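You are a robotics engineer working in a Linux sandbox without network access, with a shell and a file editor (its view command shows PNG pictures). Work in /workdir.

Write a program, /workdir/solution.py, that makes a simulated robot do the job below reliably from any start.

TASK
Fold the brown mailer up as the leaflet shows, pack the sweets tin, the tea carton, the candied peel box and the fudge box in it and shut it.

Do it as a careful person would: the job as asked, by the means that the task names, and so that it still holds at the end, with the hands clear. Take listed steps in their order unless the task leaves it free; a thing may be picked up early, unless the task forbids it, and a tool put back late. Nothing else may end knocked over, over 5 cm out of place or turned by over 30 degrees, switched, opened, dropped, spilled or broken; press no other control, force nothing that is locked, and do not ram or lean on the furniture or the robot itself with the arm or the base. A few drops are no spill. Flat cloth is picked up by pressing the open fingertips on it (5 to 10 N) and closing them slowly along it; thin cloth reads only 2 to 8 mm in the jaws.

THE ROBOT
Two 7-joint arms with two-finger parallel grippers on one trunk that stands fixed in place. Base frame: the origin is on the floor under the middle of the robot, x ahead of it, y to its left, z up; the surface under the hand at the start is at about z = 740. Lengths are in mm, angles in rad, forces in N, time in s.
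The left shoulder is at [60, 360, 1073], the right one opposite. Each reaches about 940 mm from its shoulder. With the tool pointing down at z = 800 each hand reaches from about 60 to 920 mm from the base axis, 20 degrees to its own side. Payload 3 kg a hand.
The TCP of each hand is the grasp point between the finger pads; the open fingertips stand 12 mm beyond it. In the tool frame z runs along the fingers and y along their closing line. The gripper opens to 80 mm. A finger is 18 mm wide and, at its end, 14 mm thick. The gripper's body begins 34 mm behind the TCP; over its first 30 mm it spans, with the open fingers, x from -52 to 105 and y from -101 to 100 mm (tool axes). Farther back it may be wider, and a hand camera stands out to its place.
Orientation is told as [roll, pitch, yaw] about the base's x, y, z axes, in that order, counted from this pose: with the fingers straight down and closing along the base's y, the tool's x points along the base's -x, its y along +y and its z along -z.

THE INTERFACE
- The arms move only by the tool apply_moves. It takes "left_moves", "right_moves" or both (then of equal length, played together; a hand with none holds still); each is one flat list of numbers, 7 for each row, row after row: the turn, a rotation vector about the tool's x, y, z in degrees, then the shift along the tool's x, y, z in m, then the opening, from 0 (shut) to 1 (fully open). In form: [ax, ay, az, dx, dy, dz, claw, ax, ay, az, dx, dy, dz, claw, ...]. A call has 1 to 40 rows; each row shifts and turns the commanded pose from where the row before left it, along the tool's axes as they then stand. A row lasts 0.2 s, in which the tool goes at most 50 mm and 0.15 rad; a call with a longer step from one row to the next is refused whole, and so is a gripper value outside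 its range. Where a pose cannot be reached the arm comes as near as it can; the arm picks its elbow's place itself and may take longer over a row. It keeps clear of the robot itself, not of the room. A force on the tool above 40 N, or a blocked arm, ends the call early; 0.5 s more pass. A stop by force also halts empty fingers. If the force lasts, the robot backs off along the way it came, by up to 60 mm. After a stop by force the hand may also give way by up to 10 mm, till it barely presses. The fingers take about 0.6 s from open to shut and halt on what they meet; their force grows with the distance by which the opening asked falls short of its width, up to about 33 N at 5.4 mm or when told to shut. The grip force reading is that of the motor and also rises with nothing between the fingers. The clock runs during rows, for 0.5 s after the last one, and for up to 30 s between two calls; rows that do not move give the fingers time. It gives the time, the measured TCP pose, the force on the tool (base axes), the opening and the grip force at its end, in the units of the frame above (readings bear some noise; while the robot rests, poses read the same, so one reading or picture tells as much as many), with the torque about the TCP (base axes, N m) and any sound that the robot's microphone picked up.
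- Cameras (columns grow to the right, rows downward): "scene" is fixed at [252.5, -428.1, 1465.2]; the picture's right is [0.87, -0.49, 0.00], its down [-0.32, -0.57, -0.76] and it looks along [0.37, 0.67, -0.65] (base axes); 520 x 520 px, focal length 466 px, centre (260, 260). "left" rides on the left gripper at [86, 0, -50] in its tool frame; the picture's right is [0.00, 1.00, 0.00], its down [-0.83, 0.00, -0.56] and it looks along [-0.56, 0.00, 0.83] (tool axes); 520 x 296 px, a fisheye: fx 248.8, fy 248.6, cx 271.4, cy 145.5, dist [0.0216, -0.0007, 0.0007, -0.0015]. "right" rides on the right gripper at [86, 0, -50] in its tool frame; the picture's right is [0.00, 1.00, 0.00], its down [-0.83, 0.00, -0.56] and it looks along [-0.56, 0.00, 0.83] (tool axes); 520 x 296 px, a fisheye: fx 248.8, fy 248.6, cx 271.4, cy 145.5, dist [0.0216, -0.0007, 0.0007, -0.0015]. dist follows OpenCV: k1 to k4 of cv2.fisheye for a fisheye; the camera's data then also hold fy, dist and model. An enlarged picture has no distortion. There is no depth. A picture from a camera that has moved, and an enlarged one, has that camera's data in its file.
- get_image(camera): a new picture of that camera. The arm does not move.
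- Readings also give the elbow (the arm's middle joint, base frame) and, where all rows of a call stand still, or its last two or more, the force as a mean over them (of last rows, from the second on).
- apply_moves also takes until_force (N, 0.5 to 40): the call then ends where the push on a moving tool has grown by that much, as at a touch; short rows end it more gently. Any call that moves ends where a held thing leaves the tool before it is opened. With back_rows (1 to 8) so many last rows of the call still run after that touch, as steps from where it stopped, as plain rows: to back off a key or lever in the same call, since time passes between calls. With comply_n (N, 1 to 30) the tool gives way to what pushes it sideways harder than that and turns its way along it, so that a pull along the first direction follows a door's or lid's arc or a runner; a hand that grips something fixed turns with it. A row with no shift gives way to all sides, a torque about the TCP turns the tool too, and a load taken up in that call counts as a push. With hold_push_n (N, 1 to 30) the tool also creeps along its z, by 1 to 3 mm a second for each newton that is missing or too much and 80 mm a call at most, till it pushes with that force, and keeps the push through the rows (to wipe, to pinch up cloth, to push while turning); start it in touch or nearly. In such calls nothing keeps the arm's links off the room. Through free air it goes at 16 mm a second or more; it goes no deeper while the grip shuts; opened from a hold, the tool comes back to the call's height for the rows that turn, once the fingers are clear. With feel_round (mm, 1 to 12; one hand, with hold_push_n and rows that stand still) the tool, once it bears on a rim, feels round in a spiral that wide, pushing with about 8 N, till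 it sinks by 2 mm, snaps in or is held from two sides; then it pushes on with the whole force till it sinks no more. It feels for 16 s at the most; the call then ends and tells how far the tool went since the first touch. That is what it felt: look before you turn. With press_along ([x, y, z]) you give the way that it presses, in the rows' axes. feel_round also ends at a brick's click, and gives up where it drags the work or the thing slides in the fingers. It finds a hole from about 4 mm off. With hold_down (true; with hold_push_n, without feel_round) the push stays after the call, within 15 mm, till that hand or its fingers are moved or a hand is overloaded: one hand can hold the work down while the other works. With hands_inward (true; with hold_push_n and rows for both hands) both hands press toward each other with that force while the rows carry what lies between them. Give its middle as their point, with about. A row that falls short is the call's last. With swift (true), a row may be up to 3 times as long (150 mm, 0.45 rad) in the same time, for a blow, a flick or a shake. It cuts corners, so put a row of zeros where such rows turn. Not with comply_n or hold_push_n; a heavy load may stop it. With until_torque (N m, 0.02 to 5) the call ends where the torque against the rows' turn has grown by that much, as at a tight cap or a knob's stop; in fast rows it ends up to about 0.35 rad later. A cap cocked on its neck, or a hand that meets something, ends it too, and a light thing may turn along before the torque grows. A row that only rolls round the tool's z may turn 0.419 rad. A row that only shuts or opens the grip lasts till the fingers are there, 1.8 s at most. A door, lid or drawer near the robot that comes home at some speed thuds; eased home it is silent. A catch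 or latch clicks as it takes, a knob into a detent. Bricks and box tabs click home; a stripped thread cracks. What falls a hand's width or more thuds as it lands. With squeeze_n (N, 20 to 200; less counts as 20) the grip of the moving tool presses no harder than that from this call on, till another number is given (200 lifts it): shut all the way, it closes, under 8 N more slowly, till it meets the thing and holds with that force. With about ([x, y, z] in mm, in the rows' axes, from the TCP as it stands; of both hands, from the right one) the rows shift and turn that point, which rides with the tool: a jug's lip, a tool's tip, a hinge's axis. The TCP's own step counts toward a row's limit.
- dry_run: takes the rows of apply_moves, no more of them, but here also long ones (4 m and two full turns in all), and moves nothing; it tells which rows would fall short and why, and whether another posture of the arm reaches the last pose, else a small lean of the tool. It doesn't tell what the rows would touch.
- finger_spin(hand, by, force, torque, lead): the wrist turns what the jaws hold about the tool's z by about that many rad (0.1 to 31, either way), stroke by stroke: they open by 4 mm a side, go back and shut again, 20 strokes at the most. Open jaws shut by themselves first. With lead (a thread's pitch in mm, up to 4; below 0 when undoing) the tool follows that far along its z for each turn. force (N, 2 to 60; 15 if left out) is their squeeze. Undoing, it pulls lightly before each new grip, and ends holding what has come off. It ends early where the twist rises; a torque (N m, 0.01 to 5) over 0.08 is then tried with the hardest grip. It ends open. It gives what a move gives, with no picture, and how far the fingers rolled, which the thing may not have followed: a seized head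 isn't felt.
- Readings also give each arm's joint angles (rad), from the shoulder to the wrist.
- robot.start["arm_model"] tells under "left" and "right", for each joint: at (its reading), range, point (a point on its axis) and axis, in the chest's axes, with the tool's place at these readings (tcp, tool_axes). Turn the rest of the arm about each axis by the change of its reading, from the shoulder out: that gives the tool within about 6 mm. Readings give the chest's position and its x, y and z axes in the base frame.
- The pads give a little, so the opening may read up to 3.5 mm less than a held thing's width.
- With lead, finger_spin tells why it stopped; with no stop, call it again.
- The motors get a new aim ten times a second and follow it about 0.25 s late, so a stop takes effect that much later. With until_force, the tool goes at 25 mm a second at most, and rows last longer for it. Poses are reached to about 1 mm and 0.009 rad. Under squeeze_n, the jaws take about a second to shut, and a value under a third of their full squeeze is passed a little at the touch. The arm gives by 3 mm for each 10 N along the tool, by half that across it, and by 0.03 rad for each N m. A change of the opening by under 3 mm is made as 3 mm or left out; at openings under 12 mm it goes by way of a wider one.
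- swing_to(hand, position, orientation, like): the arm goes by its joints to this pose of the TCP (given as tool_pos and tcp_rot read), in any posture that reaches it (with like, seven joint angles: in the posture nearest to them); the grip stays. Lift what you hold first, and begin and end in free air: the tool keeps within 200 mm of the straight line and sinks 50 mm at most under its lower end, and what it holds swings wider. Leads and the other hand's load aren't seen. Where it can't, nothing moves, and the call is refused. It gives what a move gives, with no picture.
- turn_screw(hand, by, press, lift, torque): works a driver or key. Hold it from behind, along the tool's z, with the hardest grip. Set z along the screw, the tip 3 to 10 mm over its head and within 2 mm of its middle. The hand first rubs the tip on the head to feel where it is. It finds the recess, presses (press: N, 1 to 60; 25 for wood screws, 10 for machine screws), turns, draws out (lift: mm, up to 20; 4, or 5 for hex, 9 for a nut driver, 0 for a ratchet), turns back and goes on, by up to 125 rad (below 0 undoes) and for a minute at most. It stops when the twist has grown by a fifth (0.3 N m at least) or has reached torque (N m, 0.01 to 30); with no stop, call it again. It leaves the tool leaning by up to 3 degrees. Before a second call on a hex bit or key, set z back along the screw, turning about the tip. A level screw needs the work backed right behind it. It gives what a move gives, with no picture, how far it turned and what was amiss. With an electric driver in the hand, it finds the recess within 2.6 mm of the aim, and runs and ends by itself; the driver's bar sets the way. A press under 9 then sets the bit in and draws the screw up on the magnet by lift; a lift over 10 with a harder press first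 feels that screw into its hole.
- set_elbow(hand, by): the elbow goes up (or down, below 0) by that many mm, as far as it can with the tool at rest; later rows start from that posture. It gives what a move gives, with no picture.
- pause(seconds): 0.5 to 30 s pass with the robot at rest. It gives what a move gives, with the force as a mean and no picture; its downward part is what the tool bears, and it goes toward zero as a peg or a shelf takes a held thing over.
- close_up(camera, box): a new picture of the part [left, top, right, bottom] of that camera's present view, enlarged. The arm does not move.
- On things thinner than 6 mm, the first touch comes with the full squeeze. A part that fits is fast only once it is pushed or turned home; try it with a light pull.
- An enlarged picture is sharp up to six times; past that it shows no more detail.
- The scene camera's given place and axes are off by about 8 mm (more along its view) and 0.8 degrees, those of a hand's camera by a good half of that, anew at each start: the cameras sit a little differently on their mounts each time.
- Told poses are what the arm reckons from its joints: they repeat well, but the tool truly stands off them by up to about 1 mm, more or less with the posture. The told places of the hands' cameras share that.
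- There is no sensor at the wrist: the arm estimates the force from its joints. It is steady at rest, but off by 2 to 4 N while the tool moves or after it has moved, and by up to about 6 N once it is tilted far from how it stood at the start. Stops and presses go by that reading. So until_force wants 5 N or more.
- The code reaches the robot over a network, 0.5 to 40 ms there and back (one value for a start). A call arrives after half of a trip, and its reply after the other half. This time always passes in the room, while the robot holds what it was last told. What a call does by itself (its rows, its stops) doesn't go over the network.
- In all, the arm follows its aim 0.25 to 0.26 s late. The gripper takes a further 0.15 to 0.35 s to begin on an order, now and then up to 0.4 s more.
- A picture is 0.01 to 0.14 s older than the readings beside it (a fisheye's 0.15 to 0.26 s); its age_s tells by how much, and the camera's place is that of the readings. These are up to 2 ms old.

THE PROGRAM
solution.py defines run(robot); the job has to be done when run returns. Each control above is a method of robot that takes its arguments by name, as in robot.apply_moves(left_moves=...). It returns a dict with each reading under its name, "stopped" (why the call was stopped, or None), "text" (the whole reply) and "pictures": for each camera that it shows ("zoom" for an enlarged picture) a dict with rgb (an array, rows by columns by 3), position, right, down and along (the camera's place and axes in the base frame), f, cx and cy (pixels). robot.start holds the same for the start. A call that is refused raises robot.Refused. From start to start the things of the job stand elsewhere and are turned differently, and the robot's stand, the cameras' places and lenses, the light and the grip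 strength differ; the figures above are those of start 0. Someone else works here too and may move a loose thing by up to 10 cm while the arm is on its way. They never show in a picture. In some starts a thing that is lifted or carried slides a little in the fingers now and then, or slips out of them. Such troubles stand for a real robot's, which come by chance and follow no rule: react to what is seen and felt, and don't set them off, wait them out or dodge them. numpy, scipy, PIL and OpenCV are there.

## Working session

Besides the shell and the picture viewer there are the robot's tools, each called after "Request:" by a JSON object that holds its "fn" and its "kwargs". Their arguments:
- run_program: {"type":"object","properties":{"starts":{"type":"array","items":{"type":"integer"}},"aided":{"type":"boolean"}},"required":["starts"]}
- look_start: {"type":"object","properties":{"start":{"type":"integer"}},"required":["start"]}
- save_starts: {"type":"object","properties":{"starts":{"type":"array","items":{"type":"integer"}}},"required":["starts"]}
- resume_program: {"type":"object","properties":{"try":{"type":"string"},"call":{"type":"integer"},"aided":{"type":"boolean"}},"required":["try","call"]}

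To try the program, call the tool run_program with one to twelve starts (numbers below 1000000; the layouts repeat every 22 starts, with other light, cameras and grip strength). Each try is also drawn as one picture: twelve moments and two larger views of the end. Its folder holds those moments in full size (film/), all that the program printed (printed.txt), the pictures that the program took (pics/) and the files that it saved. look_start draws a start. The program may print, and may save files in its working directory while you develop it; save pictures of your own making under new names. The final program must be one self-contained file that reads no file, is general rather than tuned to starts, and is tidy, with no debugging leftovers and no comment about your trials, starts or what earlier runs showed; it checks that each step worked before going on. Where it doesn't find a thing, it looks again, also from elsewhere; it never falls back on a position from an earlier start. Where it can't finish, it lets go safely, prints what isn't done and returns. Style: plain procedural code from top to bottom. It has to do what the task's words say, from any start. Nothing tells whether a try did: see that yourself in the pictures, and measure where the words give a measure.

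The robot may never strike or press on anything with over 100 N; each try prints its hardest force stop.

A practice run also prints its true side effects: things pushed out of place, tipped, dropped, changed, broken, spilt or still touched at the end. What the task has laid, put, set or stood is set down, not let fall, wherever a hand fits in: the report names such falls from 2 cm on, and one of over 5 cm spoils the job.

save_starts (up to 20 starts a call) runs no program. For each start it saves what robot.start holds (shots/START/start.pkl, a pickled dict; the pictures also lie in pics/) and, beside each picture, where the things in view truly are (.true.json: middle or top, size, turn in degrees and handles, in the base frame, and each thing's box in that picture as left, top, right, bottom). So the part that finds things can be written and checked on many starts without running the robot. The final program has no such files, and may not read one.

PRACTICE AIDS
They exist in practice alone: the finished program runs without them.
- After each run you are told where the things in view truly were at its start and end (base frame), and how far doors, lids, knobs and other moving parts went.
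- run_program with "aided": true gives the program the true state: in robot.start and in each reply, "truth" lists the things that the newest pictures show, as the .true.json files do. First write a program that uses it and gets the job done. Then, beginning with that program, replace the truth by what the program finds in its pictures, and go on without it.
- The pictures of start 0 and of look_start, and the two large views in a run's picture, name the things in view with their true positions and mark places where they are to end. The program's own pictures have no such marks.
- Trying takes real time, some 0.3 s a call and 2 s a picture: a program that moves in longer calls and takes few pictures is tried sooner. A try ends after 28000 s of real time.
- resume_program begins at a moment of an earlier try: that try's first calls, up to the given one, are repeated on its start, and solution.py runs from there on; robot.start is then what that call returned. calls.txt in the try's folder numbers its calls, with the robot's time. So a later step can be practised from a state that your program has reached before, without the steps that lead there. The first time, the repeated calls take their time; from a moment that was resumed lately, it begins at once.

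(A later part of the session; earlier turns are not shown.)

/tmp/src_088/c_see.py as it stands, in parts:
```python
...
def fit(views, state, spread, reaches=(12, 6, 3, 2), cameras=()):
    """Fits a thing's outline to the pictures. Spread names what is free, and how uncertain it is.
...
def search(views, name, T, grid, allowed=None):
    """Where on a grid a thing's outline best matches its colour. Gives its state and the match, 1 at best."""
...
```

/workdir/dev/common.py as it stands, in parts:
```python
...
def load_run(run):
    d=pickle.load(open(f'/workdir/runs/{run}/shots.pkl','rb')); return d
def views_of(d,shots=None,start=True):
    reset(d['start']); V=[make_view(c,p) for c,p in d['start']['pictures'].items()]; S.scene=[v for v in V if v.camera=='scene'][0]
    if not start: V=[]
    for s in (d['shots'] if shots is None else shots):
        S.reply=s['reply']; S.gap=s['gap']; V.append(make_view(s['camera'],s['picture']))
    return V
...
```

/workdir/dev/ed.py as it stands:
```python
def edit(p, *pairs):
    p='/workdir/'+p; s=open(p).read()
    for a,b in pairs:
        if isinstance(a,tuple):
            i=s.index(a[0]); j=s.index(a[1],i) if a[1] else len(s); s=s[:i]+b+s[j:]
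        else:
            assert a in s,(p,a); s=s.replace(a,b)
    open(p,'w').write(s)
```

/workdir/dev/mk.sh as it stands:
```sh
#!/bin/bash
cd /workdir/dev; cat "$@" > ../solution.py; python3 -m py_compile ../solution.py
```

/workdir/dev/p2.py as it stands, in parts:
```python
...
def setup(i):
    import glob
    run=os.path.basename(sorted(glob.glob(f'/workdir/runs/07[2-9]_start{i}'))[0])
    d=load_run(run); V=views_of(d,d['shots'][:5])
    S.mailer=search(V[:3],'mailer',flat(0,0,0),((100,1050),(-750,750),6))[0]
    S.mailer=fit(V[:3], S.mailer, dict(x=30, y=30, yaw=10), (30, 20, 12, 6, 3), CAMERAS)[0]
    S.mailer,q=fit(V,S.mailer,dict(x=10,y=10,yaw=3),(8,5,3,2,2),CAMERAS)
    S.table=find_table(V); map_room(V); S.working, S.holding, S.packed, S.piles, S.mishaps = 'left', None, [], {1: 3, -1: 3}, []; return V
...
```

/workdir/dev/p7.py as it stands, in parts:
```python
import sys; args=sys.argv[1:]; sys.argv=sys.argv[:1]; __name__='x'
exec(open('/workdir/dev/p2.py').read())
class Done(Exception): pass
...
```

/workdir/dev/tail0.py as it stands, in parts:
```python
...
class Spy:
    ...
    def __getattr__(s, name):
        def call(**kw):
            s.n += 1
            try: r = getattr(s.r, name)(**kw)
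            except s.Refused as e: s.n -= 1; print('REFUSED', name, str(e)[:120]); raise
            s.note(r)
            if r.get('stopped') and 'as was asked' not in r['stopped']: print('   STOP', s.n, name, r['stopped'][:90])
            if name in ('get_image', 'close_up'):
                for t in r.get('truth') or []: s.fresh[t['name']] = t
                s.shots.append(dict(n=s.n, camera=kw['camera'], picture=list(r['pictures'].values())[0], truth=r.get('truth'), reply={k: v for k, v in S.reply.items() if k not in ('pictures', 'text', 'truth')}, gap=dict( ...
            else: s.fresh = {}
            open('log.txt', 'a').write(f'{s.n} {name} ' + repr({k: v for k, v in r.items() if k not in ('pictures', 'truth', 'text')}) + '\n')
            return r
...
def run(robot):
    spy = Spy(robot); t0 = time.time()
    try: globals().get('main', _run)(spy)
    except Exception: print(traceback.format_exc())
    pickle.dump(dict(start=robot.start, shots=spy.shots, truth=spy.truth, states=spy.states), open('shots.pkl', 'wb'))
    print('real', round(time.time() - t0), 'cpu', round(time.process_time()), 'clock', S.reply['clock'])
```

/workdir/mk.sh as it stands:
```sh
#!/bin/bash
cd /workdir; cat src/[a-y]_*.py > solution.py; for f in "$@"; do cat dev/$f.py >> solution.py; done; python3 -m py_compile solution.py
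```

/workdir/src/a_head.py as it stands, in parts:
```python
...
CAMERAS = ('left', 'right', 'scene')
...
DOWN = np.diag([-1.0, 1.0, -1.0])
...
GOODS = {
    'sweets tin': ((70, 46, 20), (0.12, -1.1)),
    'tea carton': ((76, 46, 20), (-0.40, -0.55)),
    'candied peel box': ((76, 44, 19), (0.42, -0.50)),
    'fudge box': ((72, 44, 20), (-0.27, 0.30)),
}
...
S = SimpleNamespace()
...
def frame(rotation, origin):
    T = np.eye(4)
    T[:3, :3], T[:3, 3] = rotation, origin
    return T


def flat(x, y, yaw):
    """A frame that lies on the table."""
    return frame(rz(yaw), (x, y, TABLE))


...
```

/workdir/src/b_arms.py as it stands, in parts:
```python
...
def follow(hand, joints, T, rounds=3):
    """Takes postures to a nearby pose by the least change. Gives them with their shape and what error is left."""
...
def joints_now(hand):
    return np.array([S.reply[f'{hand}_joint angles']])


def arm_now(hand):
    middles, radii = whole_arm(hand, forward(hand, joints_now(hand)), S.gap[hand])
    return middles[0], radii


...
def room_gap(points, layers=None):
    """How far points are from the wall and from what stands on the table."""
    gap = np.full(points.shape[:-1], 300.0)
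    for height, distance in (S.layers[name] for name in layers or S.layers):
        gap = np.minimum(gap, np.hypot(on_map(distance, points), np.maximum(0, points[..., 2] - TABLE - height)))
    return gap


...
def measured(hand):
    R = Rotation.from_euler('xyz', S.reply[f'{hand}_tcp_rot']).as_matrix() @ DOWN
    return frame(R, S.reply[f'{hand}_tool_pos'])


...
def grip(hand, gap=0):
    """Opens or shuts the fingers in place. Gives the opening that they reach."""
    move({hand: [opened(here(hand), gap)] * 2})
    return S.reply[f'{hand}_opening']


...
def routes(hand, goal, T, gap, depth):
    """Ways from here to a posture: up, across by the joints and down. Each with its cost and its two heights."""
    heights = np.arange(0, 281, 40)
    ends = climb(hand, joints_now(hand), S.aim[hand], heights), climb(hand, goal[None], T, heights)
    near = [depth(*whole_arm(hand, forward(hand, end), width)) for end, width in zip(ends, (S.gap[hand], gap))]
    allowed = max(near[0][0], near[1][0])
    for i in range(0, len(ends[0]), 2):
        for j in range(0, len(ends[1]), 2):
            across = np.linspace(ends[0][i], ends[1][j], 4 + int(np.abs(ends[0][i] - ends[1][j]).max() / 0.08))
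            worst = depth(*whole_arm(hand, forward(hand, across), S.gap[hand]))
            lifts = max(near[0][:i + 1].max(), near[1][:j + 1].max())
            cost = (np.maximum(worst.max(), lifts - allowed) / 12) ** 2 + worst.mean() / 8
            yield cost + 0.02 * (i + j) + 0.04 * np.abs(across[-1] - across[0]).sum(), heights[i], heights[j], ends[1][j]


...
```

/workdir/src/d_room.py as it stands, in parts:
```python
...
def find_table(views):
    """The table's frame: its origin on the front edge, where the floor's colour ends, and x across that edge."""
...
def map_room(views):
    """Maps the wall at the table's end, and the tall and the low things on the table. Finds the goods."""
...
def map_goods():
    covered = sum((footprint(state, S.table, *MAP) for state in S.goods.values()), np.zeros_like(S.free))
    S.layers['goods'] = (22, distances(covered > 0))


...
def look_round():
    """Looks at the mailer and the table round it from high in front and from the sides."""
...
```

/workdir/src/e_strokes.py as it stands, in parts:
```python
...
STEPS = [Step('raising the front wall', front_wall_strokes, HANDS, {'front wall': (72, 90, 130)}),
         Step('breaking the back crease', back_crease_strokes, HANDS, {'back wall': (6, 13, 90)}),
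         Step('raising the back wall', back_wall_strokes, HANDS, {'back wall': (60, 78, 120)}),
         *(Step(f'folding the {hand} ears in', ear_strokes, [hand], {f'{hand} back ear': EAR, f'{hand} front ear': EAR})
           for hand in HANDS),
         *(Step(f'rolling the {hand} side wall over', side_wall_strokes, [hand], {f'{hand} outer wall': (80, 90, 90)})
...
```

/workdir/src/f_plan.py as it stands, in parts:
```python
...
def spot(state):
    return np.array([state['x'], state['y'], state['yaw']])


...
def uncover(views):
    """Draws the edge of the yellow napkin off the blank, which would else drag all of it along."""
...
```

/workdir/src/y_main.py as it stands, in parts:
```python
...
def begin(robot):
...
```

Request:
{"fn": "run_program", "kwargs": {"starts": [13,16,19,14], "aided": true}}

```text
start 13: the program ran to its end; ended at 0 s after 0 calls; force stops 0; side effects: none; picture: runs/089_start13/film.png
truly, at the start (base frame, mm): brown mailer middle [443.0, 171.0, 741.0], turned -153.0 degrees; sweets tin middle [317.0, 517.0, 750.0], turned -66.0 degrees; brown mailer inside top [445.0, 168.0, 743.0], turned -153.0 degrees; tea carton middle [555.0, 521.0, 750.0], turned 147.0 degrees; candied peel box middle [560.0, 403.0, 749.0], turned 128.0 degrees; fudge box middle [401.0, 422.0, 750.0], turned -80.0 degrees; brown mailer back wall middle [484.0, 90.0, 742.0], turned to 0.3 degrees (shut 90.0, open 0.0); brown mailer lid middle [524.0, 11.0, 743.0], turned to 1.0 degrees (shut 90.0, open 0.0); brown mailer left back ear middle [587.0, 144.0, 742.0], turned to 0.0 degrees (shut 90.0, open 0.0); brown mailer left lid wing middle [618.0, 58.0, 743.0], turned to -0.0 degrees (shut 90.0, open 0.0); brown mailer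 left outer wall middle [554.0, 228.0, 742.0], turned to 0.3 degrees (shut 90.0, open 0.0); brown mailer tuck flap middle [563.0, -65.0, 745.0], turned to 0.2 degrees (shut 90.0, open 0.0); brown mailer right lid wing middle [430.0, -37.0, 743.0], turned to -0.0 degrees (shut 90.0, open 0.0); brown mailer right back ear middle [380.0, 39.0, 742.0], turned to -0.0 degrees (shut 90.0, open 0.0); brown mailer left wall top middle [585.0, 244.0, 742.0], turned to 0.0 degrees (shut 90.0, open 0.0); brown mailer right outer wall middle [331.0, 115.0, 742.0], turned to 0.4 degrees (shut 90.0, open 0.0)
truly, at the end (base frame, mm): brown mailer middle [443.0, 171.0, 741.0], turned -153.0 degrees; sweets tin middle [317.0, 517.0, 750.0], turned -66.0 degrees; brown mailer inside top [445.0, 168.0, 743.0], turned -153.0 degrees; tea carton middle [555.0, 521.0, 750.0], turned 147.0 degrees; candied peel box middle [560.0, 403.0, 749.0], turned 128.0 degrees; fudge box middle [401.0, 422.0, 750.0], turned -80.0 degrees; brown mailer back wall middle [484.0, 90.0, 742.0], turned to 0.3 degrees (shut 90.0, open 0.0); brown mailer lid middle [524.0, 11.0, 743.0], turned to 1.0 degrees (shut 90.0, open 0.0); brown mailer left back ear middle [587.0, 144.0, 742.0], turned to 0.0 degrees (shut 90.0, open 0.0); brown mailer left lid wing middle [618.0, 58.0, 743.0], turned to -0.0 degrees (shut 90.0, open 0.0); brown mailer left outer wall middle [554.0, 228.0, 742.0], turned to 0.3 degrees (shut 90.0, open 0.0); brown mailer tuck flap middle [563.0, -65.0, 745.0], turned to 0.2 degrees (shut 90.0, open 0.0); brown mailer right lid wing middle [430.0, -37.0, 743.0], turned to -0.0 degrees (shut 90.0, open 0.0); brown mailer right back ear middle [380.0, 39.0, 742.0], turned to -0.0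 degrees (shut 90.0, open 0.0); brown mailer left wall top middle [585.0, 244.0, 742.0], turned to 0.0 degrees (shut 90.0, open 0.0); brown mailer right outer wall middle [331.0, 115.0, 742.0], turned to 0.4 degrees (shut 90.0, open 0.0)
truly, parts that move: brown mailer back wall turns from 90 (shut) to 0 (open) degrees: 0.3 at the start, 0.3 to 0.3 on the way, 0.3 at the end; brown mailer lid turns from 90 (shut) to 0 (open) degrees: 1 at the start, 1 to 1 on the way, 1 at the end; brown mailer left back ear turns from 90 (shut) to 0 (open) degrees: 0 at the start, 0 to 0 on the way, 0 at the end; brown mailer left lid wing turns from 90 (shut) to 0 (open) degrees: -0 at the start, -0 to -0 on the way, -0 at the end; brown mailer left outer wall turns from 90 (shut) to 0 (open) degrees: 0.3 at the start, 0.3 to 0.3 on the way, 0.3 at the end; brown mailer tuck flap turns from 90 (shut) to 0 (open) degrees: 0.2 at the start, 0.2 to 0.2 on the way, 0.2 at the end; brown mailer right lid wing turns from 90 (shut) to 0 (open) degrees: -0 at the start, -0 to -0 on the way, -0 at the end; brown mailer right back ear turns from 90 (shut) to 0 (open) degrees: -0 at the start, -0 to -0 on the way, -0 at the end
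Traceback (most recent call last):
  File "solution.py", line 2029, in run
    try: globals().get('main', _run)(spy)
         ~~~~~~~~~~~~~~~~~~~~~~~~~~~^^^^^
  File "solution.py", line 2037, in main
    uncover(survey()); print('uncovered', S.robot.n)
            ~~~~~~^^
  File "solution.py", line 2022, in survey
    V = _survey(); print(f"[{S.robot.n}] survey", short(S.mailer), off_truth(), {k[:3]: tuple(spot(v).round().astype(int).tolist()) for k, v in S.goods.items()}); return V
  File "solution.py", line 910, in survey
    views += look_round()
             ~~~~~~~~~~^^
  File "solution.py", line 899, in look_round
    views += look_with_both({hand: moved(ahead, where(SIDE[hand])) for hand in order})
             ~~~~~~~~~~~~~~^^^^^^^^^^^^^^^^^^^^^^^^^^^^^^^^^^^^^^^^^^^^^^^^^^^^^^^^^^^
  File "solution.py", line 885, in look_with_both
    for hand in [hand for hand, pose in poses.items() if not look_from(hand, pose)]:
                                                             ~~~~~~~~~^^^^^^^^^^^^
  File "solution.py", line 876, in look_from
    stage(hand, easiest(hand, paths, 0.5))
                ~~~~~~~^^^^^^^^^^^^^^^^^^
  File "solution.py", line 863, in easiest
    cost = ease(hand, path) + bias * i
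           ~~~~^^^^^^^^^^^^
  File "solution.py", line 403, in ease
    options = ranked_postures(hand, path, mailer, company)
  File "solution.py", line 398, in ranked_postures
    costs = strain(hand, joints, poses, crowding(hand, mailer, company))
  File "solution.py", line 387, in strain
    (depth(*arm_balls(hand, shape)) / 15) ** 2)
     ~~~~~^^^^^^^^^^^^^^^^^^^^^^^^^
  File "solution.py", line 365, in depth
    gaps = [room_gap(middles), room_gap(middles, ['wall']) - radii / 3, card.query(middles)[0],
                               ~~~~~~~~^^^^^^^^^^^^^^^^^^^
  File "solution.py", line 354, in room_gap
    for height, distance in (S.layers[name] for name in layers or S.layers):
                            ^^^^^^^^^^^^^^^^^^^^^^^^^^^^^^^^^^^^^^^^^^^^^^^
  File "solution.py", line 354, in <genexpr>
    for height, distance in (S.layers[name] for name in layers or S.layers):
                             ~~~~~~~~^^^^^^
KeyError: 'wall'

real 0 cpu 1 clock 0.0

start 16: the program ran to its end; ended at 0 s after 0 calls; force stops 0; side effects: none; picture: runs/089_start16/film.png
truly, at the start (base frame, mm): brown mailer middle [589.0, -349.0, 741.0], turned -165.0 degrees; sweets tin middle [840.0, -138.0, 750.0], turned -135.0 degrees; brown mailer inside top [590.0, -353.0, 743.0], turned -165.0 degrees; tea carton middle [869.0, -42.0, 750.0], turned 133.0 degrees; candied peel box middle [749.0, -11.0, 749.0], turned -108.0 degrees; fudge box middle [843.0, -251.0, 750.0], turned 144.0 degrees; brown mailer right outer wall middle [468.0, -381.0, 741.0], turned to -0.0 degrees (shut 90.0, open 0.0); brown mailer back wall middle [612.0, -437.0, 741.0], turned to -0.0 degrees (shut 90.0, open 0.0); brown mailer right back ear middle [499.0,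 -465.0, 741.0], turned to 0.0 degrees (shut 90.0, open 0.0); brown mailer right wall top middle [434.0, -390.0, 741.0], turned to 0.0 degrees (shut 90.0, open 0.0); brown mailer front wall middle [566.0, -262.0, 741.0], turned to 0.0 degrees (shut 90.0, open 0.0); brown mailer right front ear middle [454.0, -293.0, 741.0], turned to -0.0 degrees (shut 90.0, open 0.0); brown mailer right inner wall middle [401.0, -399.0, 741.0], turned to 0.0 degrees (shut 90.0, open 0.0); brown mailer lid middle [634.0, -523.0, 741.0], turned to -0.0 degrees (shut 90.0, open 0.0); brown mailer right lid wing middle [533.0, -550.0, 741.0], turned to 0.0 degrees (shut 90.0, open 0.0); brown mailer left outer wall middle [710.0, -318.0, 741.0], turned to -0.0 degrees (shut 90.0, open 0.0)
truly, at the end (base frame, mm): brown mailer middle [589.0, -349.0, 741.0], turned -165.0 degrees; sweets tin middle [840.0, -138.0, 750.0], turned -135.0 degrees; brown mailer inside top [590.0, -353.0, 743.0], turned -165.0 degrees; tea carton middle [869.0, -42.0, 750.0], turned 133.0 degrees; candied peel box middle [749.0, -11.0, 749.0], turned -108.0 degrees; fudge box middle [843.0, -251.0, 750.0], turned 144.0 degrees; brown mailer right outer wall middle [468.0, -381.0, 741.0], turned to -0.0 degrees (shut 90.0, open 0.0); brown mailer back wall middle [612.0, -437.0, 741.0], turned to -0.0 degrees (shut 90.0, open 0.0); brown mailer right back ear middle [499.0, -465.0, 741.0], turned to 0.0 degrees (shut 90.0, open 0.0); brown mailer right wall top middle [434.0, -390.0, 741.0], turned to 0.0 degrees (shut 90.0, open 0.0); brown mailer front wall middle [566.0, -262.0, 741.0], turned to 0.0 degrees (shut 90.0, open 0.0); brown mailer right front ear middle [454.0, -293.0, 741.0], turned to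 -0.0 degrees (shut 90.0, open 0.0); brown mailer right inner wall middle [401.0, -399.0, 741.0], turned to 0.0 degrees (shut 90.0, open 0.0); brown mailer lid middle [634.0, -523.0, 741.0], turned to -0.0 degrees (shut 90.0, open 0.0); brown mailer right lid wing middle [533.0, -550.0, 741.0], turned to 0.0 degrees (shut 90.0, open 0.0); brown mailer left outer wall middle [710.0, -318.0, 741.0], turned to -0.0 degrees (shut 90.0, open 0.0)
truly, parts that move: brown mailer right outer wall turns from 90 (shut) to 0 (open) degrees: -0 at the start, -0 to -0 on the way, -0 at the end; brown mailer back wall turns from 90 (shut) to 0 (open) degrees: -0 at the start, -0 to -0 on the way, -0 at the end; brown mailer right back ear turns from 90 (shut) to 0 (open) degrees: 0 at the start, 0 to 0 on the way, 0 at the end; brown mailer right wall top turns from 90 (shut) to 0 (open) degrees: 0 at the start, 0 to 0 on the way, 0 at the end; brown mailer front wall turns from 90 (shut) to 0 (open) degrees: 0 at the start, 0 to 0 on the way, 0 at the end; brown mailer right front ear turns from 90 (shut) to 0 (open) degrees: -0 at the start, -0 to -0 on the way, -0 at the end; brown mailer right inner wall turns from 90 (shut) to 0 (open) degrees: 0 at the start, 0 to 0 on the way, 0 at the end; brown mailer lid turns from 90 (shut) to 0 (open) degrees: -0 at the start, -0 to -0 on the way, -0 at the end
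Traceback (most recent call last):
  File "solution.py", line 2029, in run
    try: globals().get('main', _run)(spy)
         ~~~~~~~~~~~~~~~~~~~~~~~~~~~^^^^^
  File "solution.py", line 2037, in main
    uncover(survey()); print('uncovered', S.robot.n)
            ~~~~~~^^
  File "solution.py", line 2022, in survey
    V = _survey(); print(f"[{S.robot.n}] survey", short(S.mailer), off_truth(), {k[:3]: tuple(spot(v).round().astype(int).tolist()) for k, v in S.goods.items()}); return V
  File "solution.py", line 910, in survey
    views += look_round()
             ~~~~~~~~~~^^
  File "solution.py", line 899, in look_round
    views += look_with_both({hand: moved(ahead, where(SIDE[hand])) for hand in order})
             ~~~~~~~~~~~~~~^^^^^^^^^^^^^^^^^^^^^^^^^^^^^^^^^^^^^^^^^^^^^^^^^^^^^^^^^^^
  File "solution.py", line 885, in look_with_both
    for hand in [hand for hand, pose in poses.items() if not look_from(hand, pose)]:
                                                             ~~~~~~~~~^^^^^^^^^^^^
  File "solution.py", line 876, in look_from
    stage(hand, easiest(hand, paths, 0.5))
                ~~~~~~~^^^^^^^^^^^^^^^^^^
  File "solution.py", line 863, in easiest
    cost = ease(hand, path) + bias * i
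           ~~~~^^^^^^^^^^^^
  File "solution.py", line 403, in ease
    options = ranked_postures(hand, path, mailer, company)
  File "solution.py", line 398, in ranked_postures
    costs = strain(hand, joints, poses, crowding(hand, mailer, company))
  File "solution.py", line 387, in strain
    (depth(*arm_balls(hand, shape)) / 15) ** 2)
     ~~~~~^^^^^^^^^^^^^^^^^^^^^^^^^
  File "solution.py", line 365, in depth
    gaps = [room_gap(middles), room_gap(middles, ['wall']) - radii / 3, card.query(middles)[0],
                               ~~~~~~~~^^^^^^^^^^^^^^^^^^^
  File "solution.py", line 354, in room_gap
    for height, distance in (S.layers[name] for name in layers or S.layers):
                            ^^^^^^^^^^^^^^^^^^^^^^^^^^^^^^^^^^^^^^^^^^^^^^^
  File "solution.py", line 354, in <genexpr>
    for height, distance in (S.layers[name] for name in layers or S.layers):
                             ~~~~~~~~^^^^^^
KeyError: 'wall'

real 0 cpu 1 clock 0.0

start 19: the program ran to its end; ended at 0 s after 0 calls; force stops 0; side effects: none; picture: runs/089_start19/film.png
truly, at the start (base frame, mm): brown mailer middle [514.0, 139.0, 741.0], turned -127.0 degrees; sweets tin middle [491.0, 375.0, 750.0], turned 162.0 degrees; brown mailer inside top [517.0, 136.0, 743.0], turned -127.0 degrees; tea carton middle [506.0, 478.0, 750.0], turned -90.0 degrees; candied peel box middle [650.0, 467.0, 749.0], turned -75.0 degrees; fudge box middle [769.0, 449.0, 750.0], turned 81.0 degrees; brown mailer right outer wall middle [439.0, 39.0, 742.0], turned to 0.0 degrees (shut 90.0, open 0.0); brown mailer right back ear middle [515.0, -8.0, 742.0], turned to -0.0 degrees (shut 90.0, open 0.0); brown mailer right wall top middle [418.0, 11.0, 742.0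], turned to 0.0 degrees (shut 90.0, open 0.0); brown mailer back wall middle [586.0, 84.0, 742.0], turned to 0.1 degrees (shut 90.0, open 0.0); brown mailer right inner wall middle [397.0, -16.0, 742.0], turned to -0.0 degrees (shut 90.0, open 0.0); brown mailer right front ear middle [373.0, 100.0, 742.0], turned to 0.0 degrees (shut 90.0, open 0.0); brown mailer front wall middle [442.0, 193.0, 741.0], turned to 0.0 degrees (shut 90.0, open 0.0); brown mailer right lid wing middle [594.0, -54.0, 742.0], turned to -0.0 degrees (shut 90.0, open 0.0); brown mailer lid middle [657.0, 31.0, 742.0], turned to 0.2 degrees (shut 90.0, open 0.0); brown mailer left outer wall middle [590.0, 238.0, 742.0], turned to 0.0 degrees (shut 90.0, open 0.0)
truly, at the end (base frame, mm): brown mailer middle [514.0, 139.0, 741.0], turned -127.0 degrees; sweets tin middle [491.0, 375.0, 750.0], turned 162.0 degrees; brown mailer inside top [517.0, 136.0, 743.0], turned -127.0 degrees; tea carton middle [506.0, 478.0, 750.0], turned -90.0 degrees; candied peel box middle [650.0, 467.0, 749.0], turned -75.0 degrees; fudge box middle [769.0, 449.0, 750.0], turned 81.0 degrees; brown mailer right outer wall middle [439.0, 39.0, 742.0], turned to 0.0 degrees (shut 90.0, open 0.0); brown mailer right back ear middle [515.0, -8.0, 742.0], turned to -0.0 degrees (shut 90.0, open 0.0); brown mailer right wall top middle [418.0, 11.0, 742.0], turned to 0.0 degrees (shut 90.0, open 0.0); brown mailer back wall middle [586.0, 84.0, 742.0], turned to 0.1 degrees (shut 90.0, open 0.0); brown mailer right inner wall middle [397.0, -16.0, 742.0], turned to -0.0 degrees (shut 90.0, open 0.0); brown mailer right front ear middle [373.0, 100.0, 742.0], turned to 0.0 degrees (shut 90.0, open 0.0); brown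 mailer front wall middle [442.0, 193.0, 741.0], turned to 0.0 degrees (shut 90.0, open 0.0); brown mailer right lid wing middle [594.0, -54.0, 742.0], turned to -0.0 degrees (shut 90.0, open 0.0); brown mailer lid middle [657.0, 31.0, 742.0], turned to 0.2 degrees (shut 90.0, open 0.0); brown mailer left outer wall middle [590.0, 238.0, 742.0], turned to 0.0 degrees (shut 90.0, open 0.0)
truly, parts that move: brown mailer right outer wall turns from 90 (shut) to 0 (open) degrees: 0 at the start, 0 to 0 on the way, 0 at the end; brown mailer right back ear turns from 90 (shut) to 0 (open) degrees: -0 at the start, -0 to -0 on the way, -0 at the end; brown mailer right wall top turns from 90 (shut) to 0 (open) degrees: 0 at the start, 0 to 0 on the way, 0 at the end; brown mailer back wall turns from 90 (shut) to 0 (open) degrees: 0.1 at the start, 0.1 to 0.1 on the way, 0.1 at the end; brown mailer right inner wall turns from 90 (shut) to 0 (open) degrees: -0 at the start, -0 to -0 on the way, -0 at the end; brown mailer right front ear turns from 90 (shut) to 0 (open) degrees: 0 at the start, 0 to 0 on the way, 0 at the end; brown mailer front wall turns from 90 (shut) to 0 (open) degrees: 0 at the start, 0 to 0 on the way, 0 at the end; brown mailer right lid wing turns from 90 (shut) to 0 (open) degrees: -0 at the start, -0 to -0 on the way, -0 at the end
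Traceback (most recent call last):
  File "solution.py", line 2029, in run
    try: globals().get('main', _run)(spy)
         ~~~~~~~~~~~~~~~~~~~~~~~~~~~^^^^^
  File "solution.py", line 2037, in main
    uncover(survey()); print('uncovered', S.robot.n)
            ~~~~~~^^
  File "solution.py", line 2022, in survey
    V = _survey(); print(f"[{S.robot.n}] survey", short(S.mailer), off_truth(), {k[:3]: tuple(spot(v).round().astype(int).tolist()) for k, v in S.goods.items()}); return V
  File "solution.py", line 910, in survey
    views += look_round()
             ~~~~~~~~~~^^
  File "solution.py", line 899, in look_round
    views += look_with_both({hand: moved(ahead, where(SIDE[hand])) for hand in order})
             ~~~~~~~~~~~~~~^^^^^^^^^^^^^^^^^^^^^^^^^^^^^^^^^^^^^^^^^^^^^^^^^^^^^^^^^^^
  File "solution.py", line 885, in look_with_both
    for hand in [hand for hand, pose in poses.items() if not look_from(hand, pose)]:
                                                             ~~~~~~~~~^^^^^^^^^^^^
  File "solution.py", line 876, in look_from
    stage(hand, easiest(hand, paths, 0.5))
                ~~~~~~~^^^^^^^^^^^^^^^^^^
  File "solution.py", line 863, in easiest
    cost = ease(hand, path) + bias * i
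           ~~~~^^^^^^^^^^^^
  File "solution.py", line 403, in ease
    options = ranked_postures(hand, path, mailer, company)
  File "solution.py", line 398, in ranked_postures
    costs = strain(hand, joints, poses, crowding(hand, mailer, company))
  File "solution.py", line 387, in strain
    (depth(*arm_balls(hand, shape)) / 15) ** 2)
     ~~~~~^^^^^^^^^^^^^^^^^^^^^^^^^
  File "solution.py", line 365, in depth
    gaps = [room_gap(middles), room_gap(middles, ['wall']) - radii / 3, card.query(middles)[0],
                               ~~~~~~~~^^^^^^^^^^^^^^^^^^^
  File "solution.py", line 354, in room_gap
    for height, distance in (S.layers[name] for name in layers or S.layers):
                            ^^^^^^^^^^^^^^^^^^^^^^^^^^^^^^^^^^^^^^^^^^^^^^^
  File "solution.py", line 354, in <genexpr>
    for height, distance in (S.layers[name] for name in layers or S.layers):
                             ~~~~~~~~^^^^^^
KeyError: 'wall'

real 0 cpu 1 clock 0.0

start 14: the program ran to its end; ended at 0 s after 0 calls; force stops 0; side effects: none; picture: runs/089_start14/film.png
truly, at the start (base frame, mm): brown mailer middle [468.0, 124.0, 741.0], turned -109.0 degrees; sweets tin middle [412.0, 448.0, 750.0], turned -130.0 degrees; brown mailer inside top [472.0, 122.0, 743.0], turned -109.0 degrees; tea carton middle [711.0, 418.0, 750.0], turned -86.0 degrees; candied peel box middle [599.0, 446.0, 749.0], turned 144.0 degrees; fudge box middle [690.0, 531.0, 750.0], turned 75.0 degrees; brown mailer right outer wall middle [427.0, 6.0, 741.0], turned to -0.0 degrees (shut 90.0, open 0.0); brown mailer right front ear middle [345.0, 43.0, 741.0], turned to -0.0 degrees (shut 90.0, open 0.0); brown mailer right wall top middle [415.0, -27.0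, 741.0], turned to 0.0 degrees (shut 90.0, open 0.0); brown mailer left front ear middle [422.0, 263.0, 741.0], turned to -0.0 degrees (shut 90.0, open 0.0); brown mailer right inner wall middle [404.0, -60.0, 741.0], turned to 0.0 degrees (shut 90.0, open 0.0); brown mailer right back ear middle [514.0, -15.0, 741.0], turned to 0.0 degrees (shut 90.0, open 0.0); brown mailer front wall middle [383.0, 153.0, 741.0], turned to 0.0 degrees (shut 90.0, open 0.0); brown mailer left inner wall middle [532.0, 307.0, 741.0], turned to 0.0 degrees (shut 90.0, open 0.0); brown mailer back wall middle [554.0, 94.0, 741.0], turned to -0.0 degrees (shut 90.0, open 0.0); brown mailer left wall top middle [520.0, 275.0, 741.0], turned to 0.0 degrees (shut 90.0, open 0.0)
truly, at the end (base frame, mm): brown mailer middle [468.0, 124.0, 741.0], turned -109.0 degrees; sweets tin middle [412.0, 448.0, 750.0], turned -130.0 degrees; brown mailer inside top [472.0, 122.0, 743.0], turned -109.0 degrees; tea carton middle [711.0, 418.0, 750.0], turned -86.0 degrees; candied peel box middle [599.0, 446.0, 749.0], turned 144.0 degrees; fudge box middle [690.0, 531.0, 750.0], turned 75.0 degrees; brown mailer right outer wall middle [427.0, 6.0, 741.0], turned to -0.0 degrees (shut 90.0, open 0.0); brown mailer right front ear middle [345.0, 43.0, 741.0], turned to -0.0 degrees (shut 90.0, open 0.0); brown mailer right wall top middle [415.0, -27.0, 741.0], turned to 0.0 degrees (shut 90.0, open 0.0); brown mailer left front ear middle [422.0, 263.0, 741.0], turned to -0.0 degrees (shut 90.0, open 0.0); brown mailer right inner wall middle [404.0, -60.0, 741.0], turned to 0.0 degrees (shut 90.0, open 0.0); brown mailer right back ear middle [514.0, -15.0, 741.0], turned to 0.0 degrees (shut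 90.0, open 0.0); brown mailer front wall middle [383.0, 153.0, 741.0], turned to 0.0 degrees (shut 90.0, open 0.0); brown mailer left inner wall middle [532.0, 307.0, 741.0], turned to 0.0 degrees (shut 90.0, open 0.0); brown mailer back wall middle [554.0, 94.0, 741.0], turned to -0.0 degrees (shut 90.0, open 0.0); brown mailer left wall top middle [520.0, 275.0, 741.0], turned to 0.0 degrees (shut 90.0, open 0.0)
truly, parts that move: brown mailer right outer wall turns from 90 (shut) to 0 (open) degrees: -0 at the start, -0 to -0 on the way, -0 at the end; brown mailer right front ear turns from 90 (shut) to 0 (open) degrees: -0 at the start, -0 to -0 on the way, -0 at the end; brown mailer right wall top turns from 90 (shut) to 0 (open) degrees: 0 at the start, 0 to 0 on the way, 0 at the end; brown mailer left front ear turns from 90 (shut) to 0 (open) degrees: -0 at the start, -0 to -0 on the way, -0 at the end; brown mailer right inner wall turns from 90 (shut) to 0 (open) degrees: 0 at the start, 0 to 0 on the way, 0 at the end; brown mailer right back ear turns from 90 (shut) to 0 (open) degrees: 0 at the start, 0 to 0 on the way, 0 at the end; brown mailer front wall turns from 90 (shut) to 0 (open) degrees: 0 at the start, 0 to 0 on the way, 0 at the end; brown mailer left inner wall turns from 90 (shut) to 0 (open) degrees: 0 at the start, 0 to 0 on the way, 0 at the end
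Traceback (most recent call last):
  File "solution.py", line 2029, in run
    try: globals().get('main', _run)(spy)
         ~~~~~~~~~~~~~~~~~~~~~~~~~~~^^^^^
  File "solution.py", line 2037, in main
    uncover(survey()); print('uncovered', S.robot.n)
            ~~~~~~^^
  File "solution.py", line 2022, in survey
    V = _survey(); print(f"[{S.robot.n}] survey", short(S.mailer), off_truth(), {k[:3]: tuple(spot(v).round().astype(int).tolist()) for k, v in S.goods.items()}); return V
  File "solution.py", line 910, in survey
    views += look_round()
             ~~~~~~~~~~^^
  File "solution.py", line 899, in look_round
    views += look_with_both({hand: moved(ahead, where(SIDE[hand])) for hand in order})
             ~~~~~~~~~~~~~~^^^^^^^^^^^^^^^^^^^^^^^^^^^^^^^^^^^^^^^^^^^^^^^^^^^^^^^^^^^
  File "solution.py", line 885, in look_with_both
    for hand in [hand for hand, pose in poses.items() if not look_from(hand, pose)]:
                                                             ~~~~~~~~~^^^^^^^^^^^^
  File "solution.py", line 876, in look_from
    stage(hand, easiest(hand, paths, 0.5))
                ~~~~~~~^^^^^^^^^^^^^^^^^^
  File "solution.py", line 863, in easiest
    cost = ease(hand, path) + bias * i
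           ~~~~^^^^^^^^^^^^
  File "solution.py", line 403, in ease
    options = ranked_postures(hand, path, mailer, company)
  File "solution.py", line 398, in ranked_postures
    costs = strain(hand, joints, poses, crowding(hand, mailer, company))
  File "solution.py", line 387, in strain
    (depth(*arm_balls(hand, shape)) / 15) ** 2)
     ~~~~~^^^^^^^^^^^^^^^^^^^^^^^^^
  File "solution.py", line 365, in depth
    gaps = [room_gap(middles), room_gap(middles, ['wall']) - radii / 3, card.query(middles)[0],
                               ~~~~~~~~^^^^^^^^^^^^^^^^^^^
  File "solution.py", line 354, in room_gap
    for height, distance in (S.layers[name] for name in layers or S.layers):
                            ^^^^^^^^^^^^^^^^^^^^^^^^^^^^^^^^^^^^^^^^^^^^^^^
  File "solution.py", line 354, in <genexpr>
    for height, distance in (S.layers[name] for name in layers or S.layers):
                             ~~~~~~~~^^^^^^
KeyError: 'wall'

real 0 cpu 1 clock 0.0
```

```bash
cd /workdir; python3 - <<'E'
import sys; sys.path.insert(0,'dev')
from ed import edit
edit('src/b_arms.py', ("""    for height, distance in (S.layers[name] for name in layers or S.layers):
""", """    for height, distance in (layer for name, layer in S.layers.items() if not layers or name in layers):
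"""))
edit('dev/tail0.py', ("print(traceback.format_exc())", "print([l.strip() for l in traceback.format_exc().splitlines() if '^' not in l and '~' not in l][-5:])"))
E
cat > dev/fake.py <<'E'
"""Offline stand-in: kinematics only; the pictures of the survey are real, later looks are believed."""
import sys; args=sys.argv[1:]; sys.argv=sys.argv[:1]; __name__='x'
exec(open('/workdir/dev/p2.py').read())
class Fake:
    class Refused(Exception): pass
    def __init__(s,start): s.start=start; s.r={k:v for k,v in start.items()}; s.n=0; s.t=0; s.worst={}; s.T={}
    def set(s,h,T,q):
        q,shape,e=follow(h,np.array([q]),T,4); s.T[h]=T
        s.r[h+'_joint angles']=q[0].tolist(); s.r[h+'_tool_pos']=(T[:3,3] if e[0]<0.005 else shape.tcp[0]).tolist(); s.r[h+'_tcp_rot']=Rotation.from_matrix(T[:3,:3]@DOWN).as_euler('xyz').tolist()
    def watch(s):
        if 'wall' not in S.layers: return
        keep=S.reply; S.reply=s.r; (a,ra),(b,rb)=arm_now('left'),arm_now('right'); S.reply=keep
        for k,v in (('arms',(np.linalg.norm(a[:,None]-b,axis=2)-ra[:,None]-rb).min()),('wall',(room_gap(a,['wall'])-ra).min()),('tall',min((room_gap(a,['tall'])-ra).min(),(room_gap(b,['tall'])-rb).min()))):
            s.worst[k]=min(s.worst.get(k,999),round(v))
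    def out(s,**k): s.n+=1; s.r={**s.r,'stopped':None,'heard':'click click','clock':s.t,**k}; return s.r
    def apply_moves(s,until_force=None,**rows):
        rows={k[:-6]:np.reshape(v,(-1,7)) for k,v in rows.items()}; T={h:S.aim[h].copy() for h in rows}; s.r=dict(s.r)
        for i in range(len(next(iter(rows.values())))):
            for h,R in rows.items():
                r=R[i]; assert np.linalg.norm(r[3:6])<=0.0501 and np.linalg.norm(r[:3])<=8.6,r
                T[h]=T[h]@frame(Rotation.from_rotvec(r[:3],degrees=True).as_matrix(),r[3:6]*1000); s.set(h,T[h],s.r[h+'_joint angles']); s.r[h+'_opening']=80*r[6]
                if r[6]==0 and getattr(s,'width',0): s.r[h+'_opening']=s.width
            s.t+=0.2; s.watch()
        s.t+=0.6; return s.out()
    def swing_to(s,hand,position,orientation,like):
        s.r=dict(s.r); q0=np.array(s.r[hand+'_joint angles'])
        for q in np.linspace(q0,like,12): s.r[hand+'_joint angles']=q.tolist(); s.watch()
        s.set(hand,frame(Rotation.from_euler('xyz',orientation).as_matrix()@DOWN,position),like); s.t+=2.5; return s.out()
    def pause(s,seconds): s.t+=seconds+0.5; return s.out()
    def get_image(s,camera): return dict(pictures={camera:s.start['pictures'][camera]})
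    def close_up(s,camera,box): return dict(pictures={'zoom':s.start['pictures'][camera]})
_perform,_fold,_put_in,_relocate,_draw=perform,fold,put_in,relocate,draw_nearer
def perform(stroke): _perform(stroke._replace(holds=None))
_locate,_find=locate,find_goods
def fold(k):
    S.robot.worst={}; t=time.time(); print(f' {k}:',end=''); _fold(k); w=S.robot.worst
    print(' '.join(f'{a}={v}' for a,v in w.items() if v<30),end=';',flush=True)
def relocate(st,way):
    v=_relocate(st,way); print(spot(S.mailer).round().astype(int).tolist(),end=''); return v
def put_in(name,hand,*a):
    S.robot.width=GOODS[name][0][1]-1.5; print(f' put {name[:3]} {hand[0]}',end='')
    try: _put_in(name,hand,*a)
    finally: S.robot.width=0
def draw_nearer(name,hand,*a): print(f' draw {name[:3]} {hand[0]}',spot(a[-1])[:2].round().astype(int).tolist(),end=''); _draw(name,hand,*a)
for i in map(int,args):
    locate,find_goods=_locate,_find
    run_=os.path.basename(sorted(glob.glob(f'/workdir/runs/07[2-9]_start{i}')+glob.glob(f'/workdir/runs/09[0-9]_start{i}')+glob.glob(f'/workdir/runs/085_start{i}'))[0]); d=load_run(run_)
    V=views_of(d,d['shots'][:5]); robot=Fake(d['start']); cast=S.cast; begin(robot); S.cast=cast
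    S.mailer=search(V[:3],'mailer',flat(0,0,0),((100,1050),(-750,750),6))[0]
    S.mailer=fit(V[:3], S.mailer, dict(x=30, y=30, yaw=10), (30, 20, 12, 6, 3), CAMERAS)[0]
    look_round(); S.mailer,q=fit(V,S.mailer,dict(x=10,y=10,yaw=3),(8,5,3,2,2),CAMERAS); S.table=find_table(V); map_room(V)
    def locate(views,guesses,creases=()): S.mailer=guesses[0]; return 0.7
    def find_goods(*a,**k): map_goods(); return True
    map_uncovered=lambda v: None; held_offset=lambda *a: 0
    print('START',i,end=''); t0=time.time()
    try:
        uncover(V)
        for k in range(len(STEPS)): fold(k)
    except Trouble as t: print('STOPPED',t)
    print(f' calls {robot.n} clock {robot.t:.0f} cpu {time.time()-t0:.0f}')
E
nproc; for i in 1 12 13 16; do python3 dev/fake.py $i > /tmp/f$i.txt 2>&1 & done; wait; cat /tmp/f{1,12,13,16}.txt | cut -c1-900
```

```text
2
START 1 0:[408, 104, -90]arms=10; 1:arms=17; 2:; 3:[488, 84, -106]; 4:; 5:; 6:; 7: put swe l put can l put fud l draw tea l [427, 394] put tea lwall=24; 8:; 9:; 10:; 11:tall=26; calls 321 clock 597 cpu 56
START 12 0:[486, -298, -134]arms=20; 1:[546, -298, -62]; 2:[506, -278, -126]tall=23; 3:arms=11; 4:[566, -338, -86]; 5:[586, -238, -62]; 6:; 7: draw can r [702, -470] put can r draw swe r [781, -224] put swe r draw tea l [726, -34] put tea rWhile going to look: the left hand has no clear way to its next place.
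While packing the tea carton: the right hand has no clear way to its next place.
 put tea l draw fud r [707, -11] put fud lWhile packing the fudge box: the left hand has no clear way to its next place.
 put fud rWhile going to look: the left hand has no clear way to its next place.
arms=10 wall=-11 tall=5; 8:While moving the mailer: the left hand has no clear way to its next place.
While going to look: the left hand has no clear way to its next place.
[566, -298, -78]wall=-11; 9:[506, -318, -94]tall=17; 10:[506, -278, -126]; 11:[546, -298, -62]; calls 441 clock 803 cpu 138
START 13[442, 171, -153] 0:[382, 163, -131][312, 188, -90]While going to look: the right hand has no clear way to its next place.
arms=19; 1:arms=8; 2:; 3:[472, 148, -114]tall=25; 4:; 5:; 6:tall=26; 7: put can l put fud l put swe l draw tea l [554, 459] put tea larms=28 wall=29; 8:[492, 88, -82]; 9:tall=17; 10:; 11:tall=20; calls 363 clock 662 cpu 63
START 16[590, -348, -165][590, -348, -165] 0:[523, -268, -134]arms=21; 1:[523, -308, -62]; 2:[523, -268, -126]tall=26; 3:arms=13; 4:[603, -308, -86]; 5:[583, -248, -62]; 6:; 7: put can l draw tea r [709, -40]While going to look: the left hand has no clear way to its next place.
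While packing the tea carton: the right hand has no clear way to its next place.
 draw tea r [709, -40] put tea l draw swe r [701, -37] put swe l draw fud r [705, -72] put fud lwall=-6; 8:[583, -288, -86]wall=28; 9:[503, -328, -78]tall=9; 10:[483, -288, -134]; 11:[543, -308, -62]; calls 460 clock 831 cpu 137
```

```bash
cd /workdir; python3 - <<'E'
import sys; sys.path.insert(0,'dev')
from ed import edit
edit('src/b_arms.py', ("""            cost = (np.maximum(worst.max(), lifts - allowed) / 12) ** 2 + worst.mean() / 8
""", """            unavoidable = np.linspace(near[0].min(), near[1].min(), len(across))
            cost = (max(0, (worst - unavoidable).max(), lifts - allowed) / 12) ** 2 + worst.mean() / 8
"""))
E
./mk.sh tail0 s_unc
```

```text
(no output)
```

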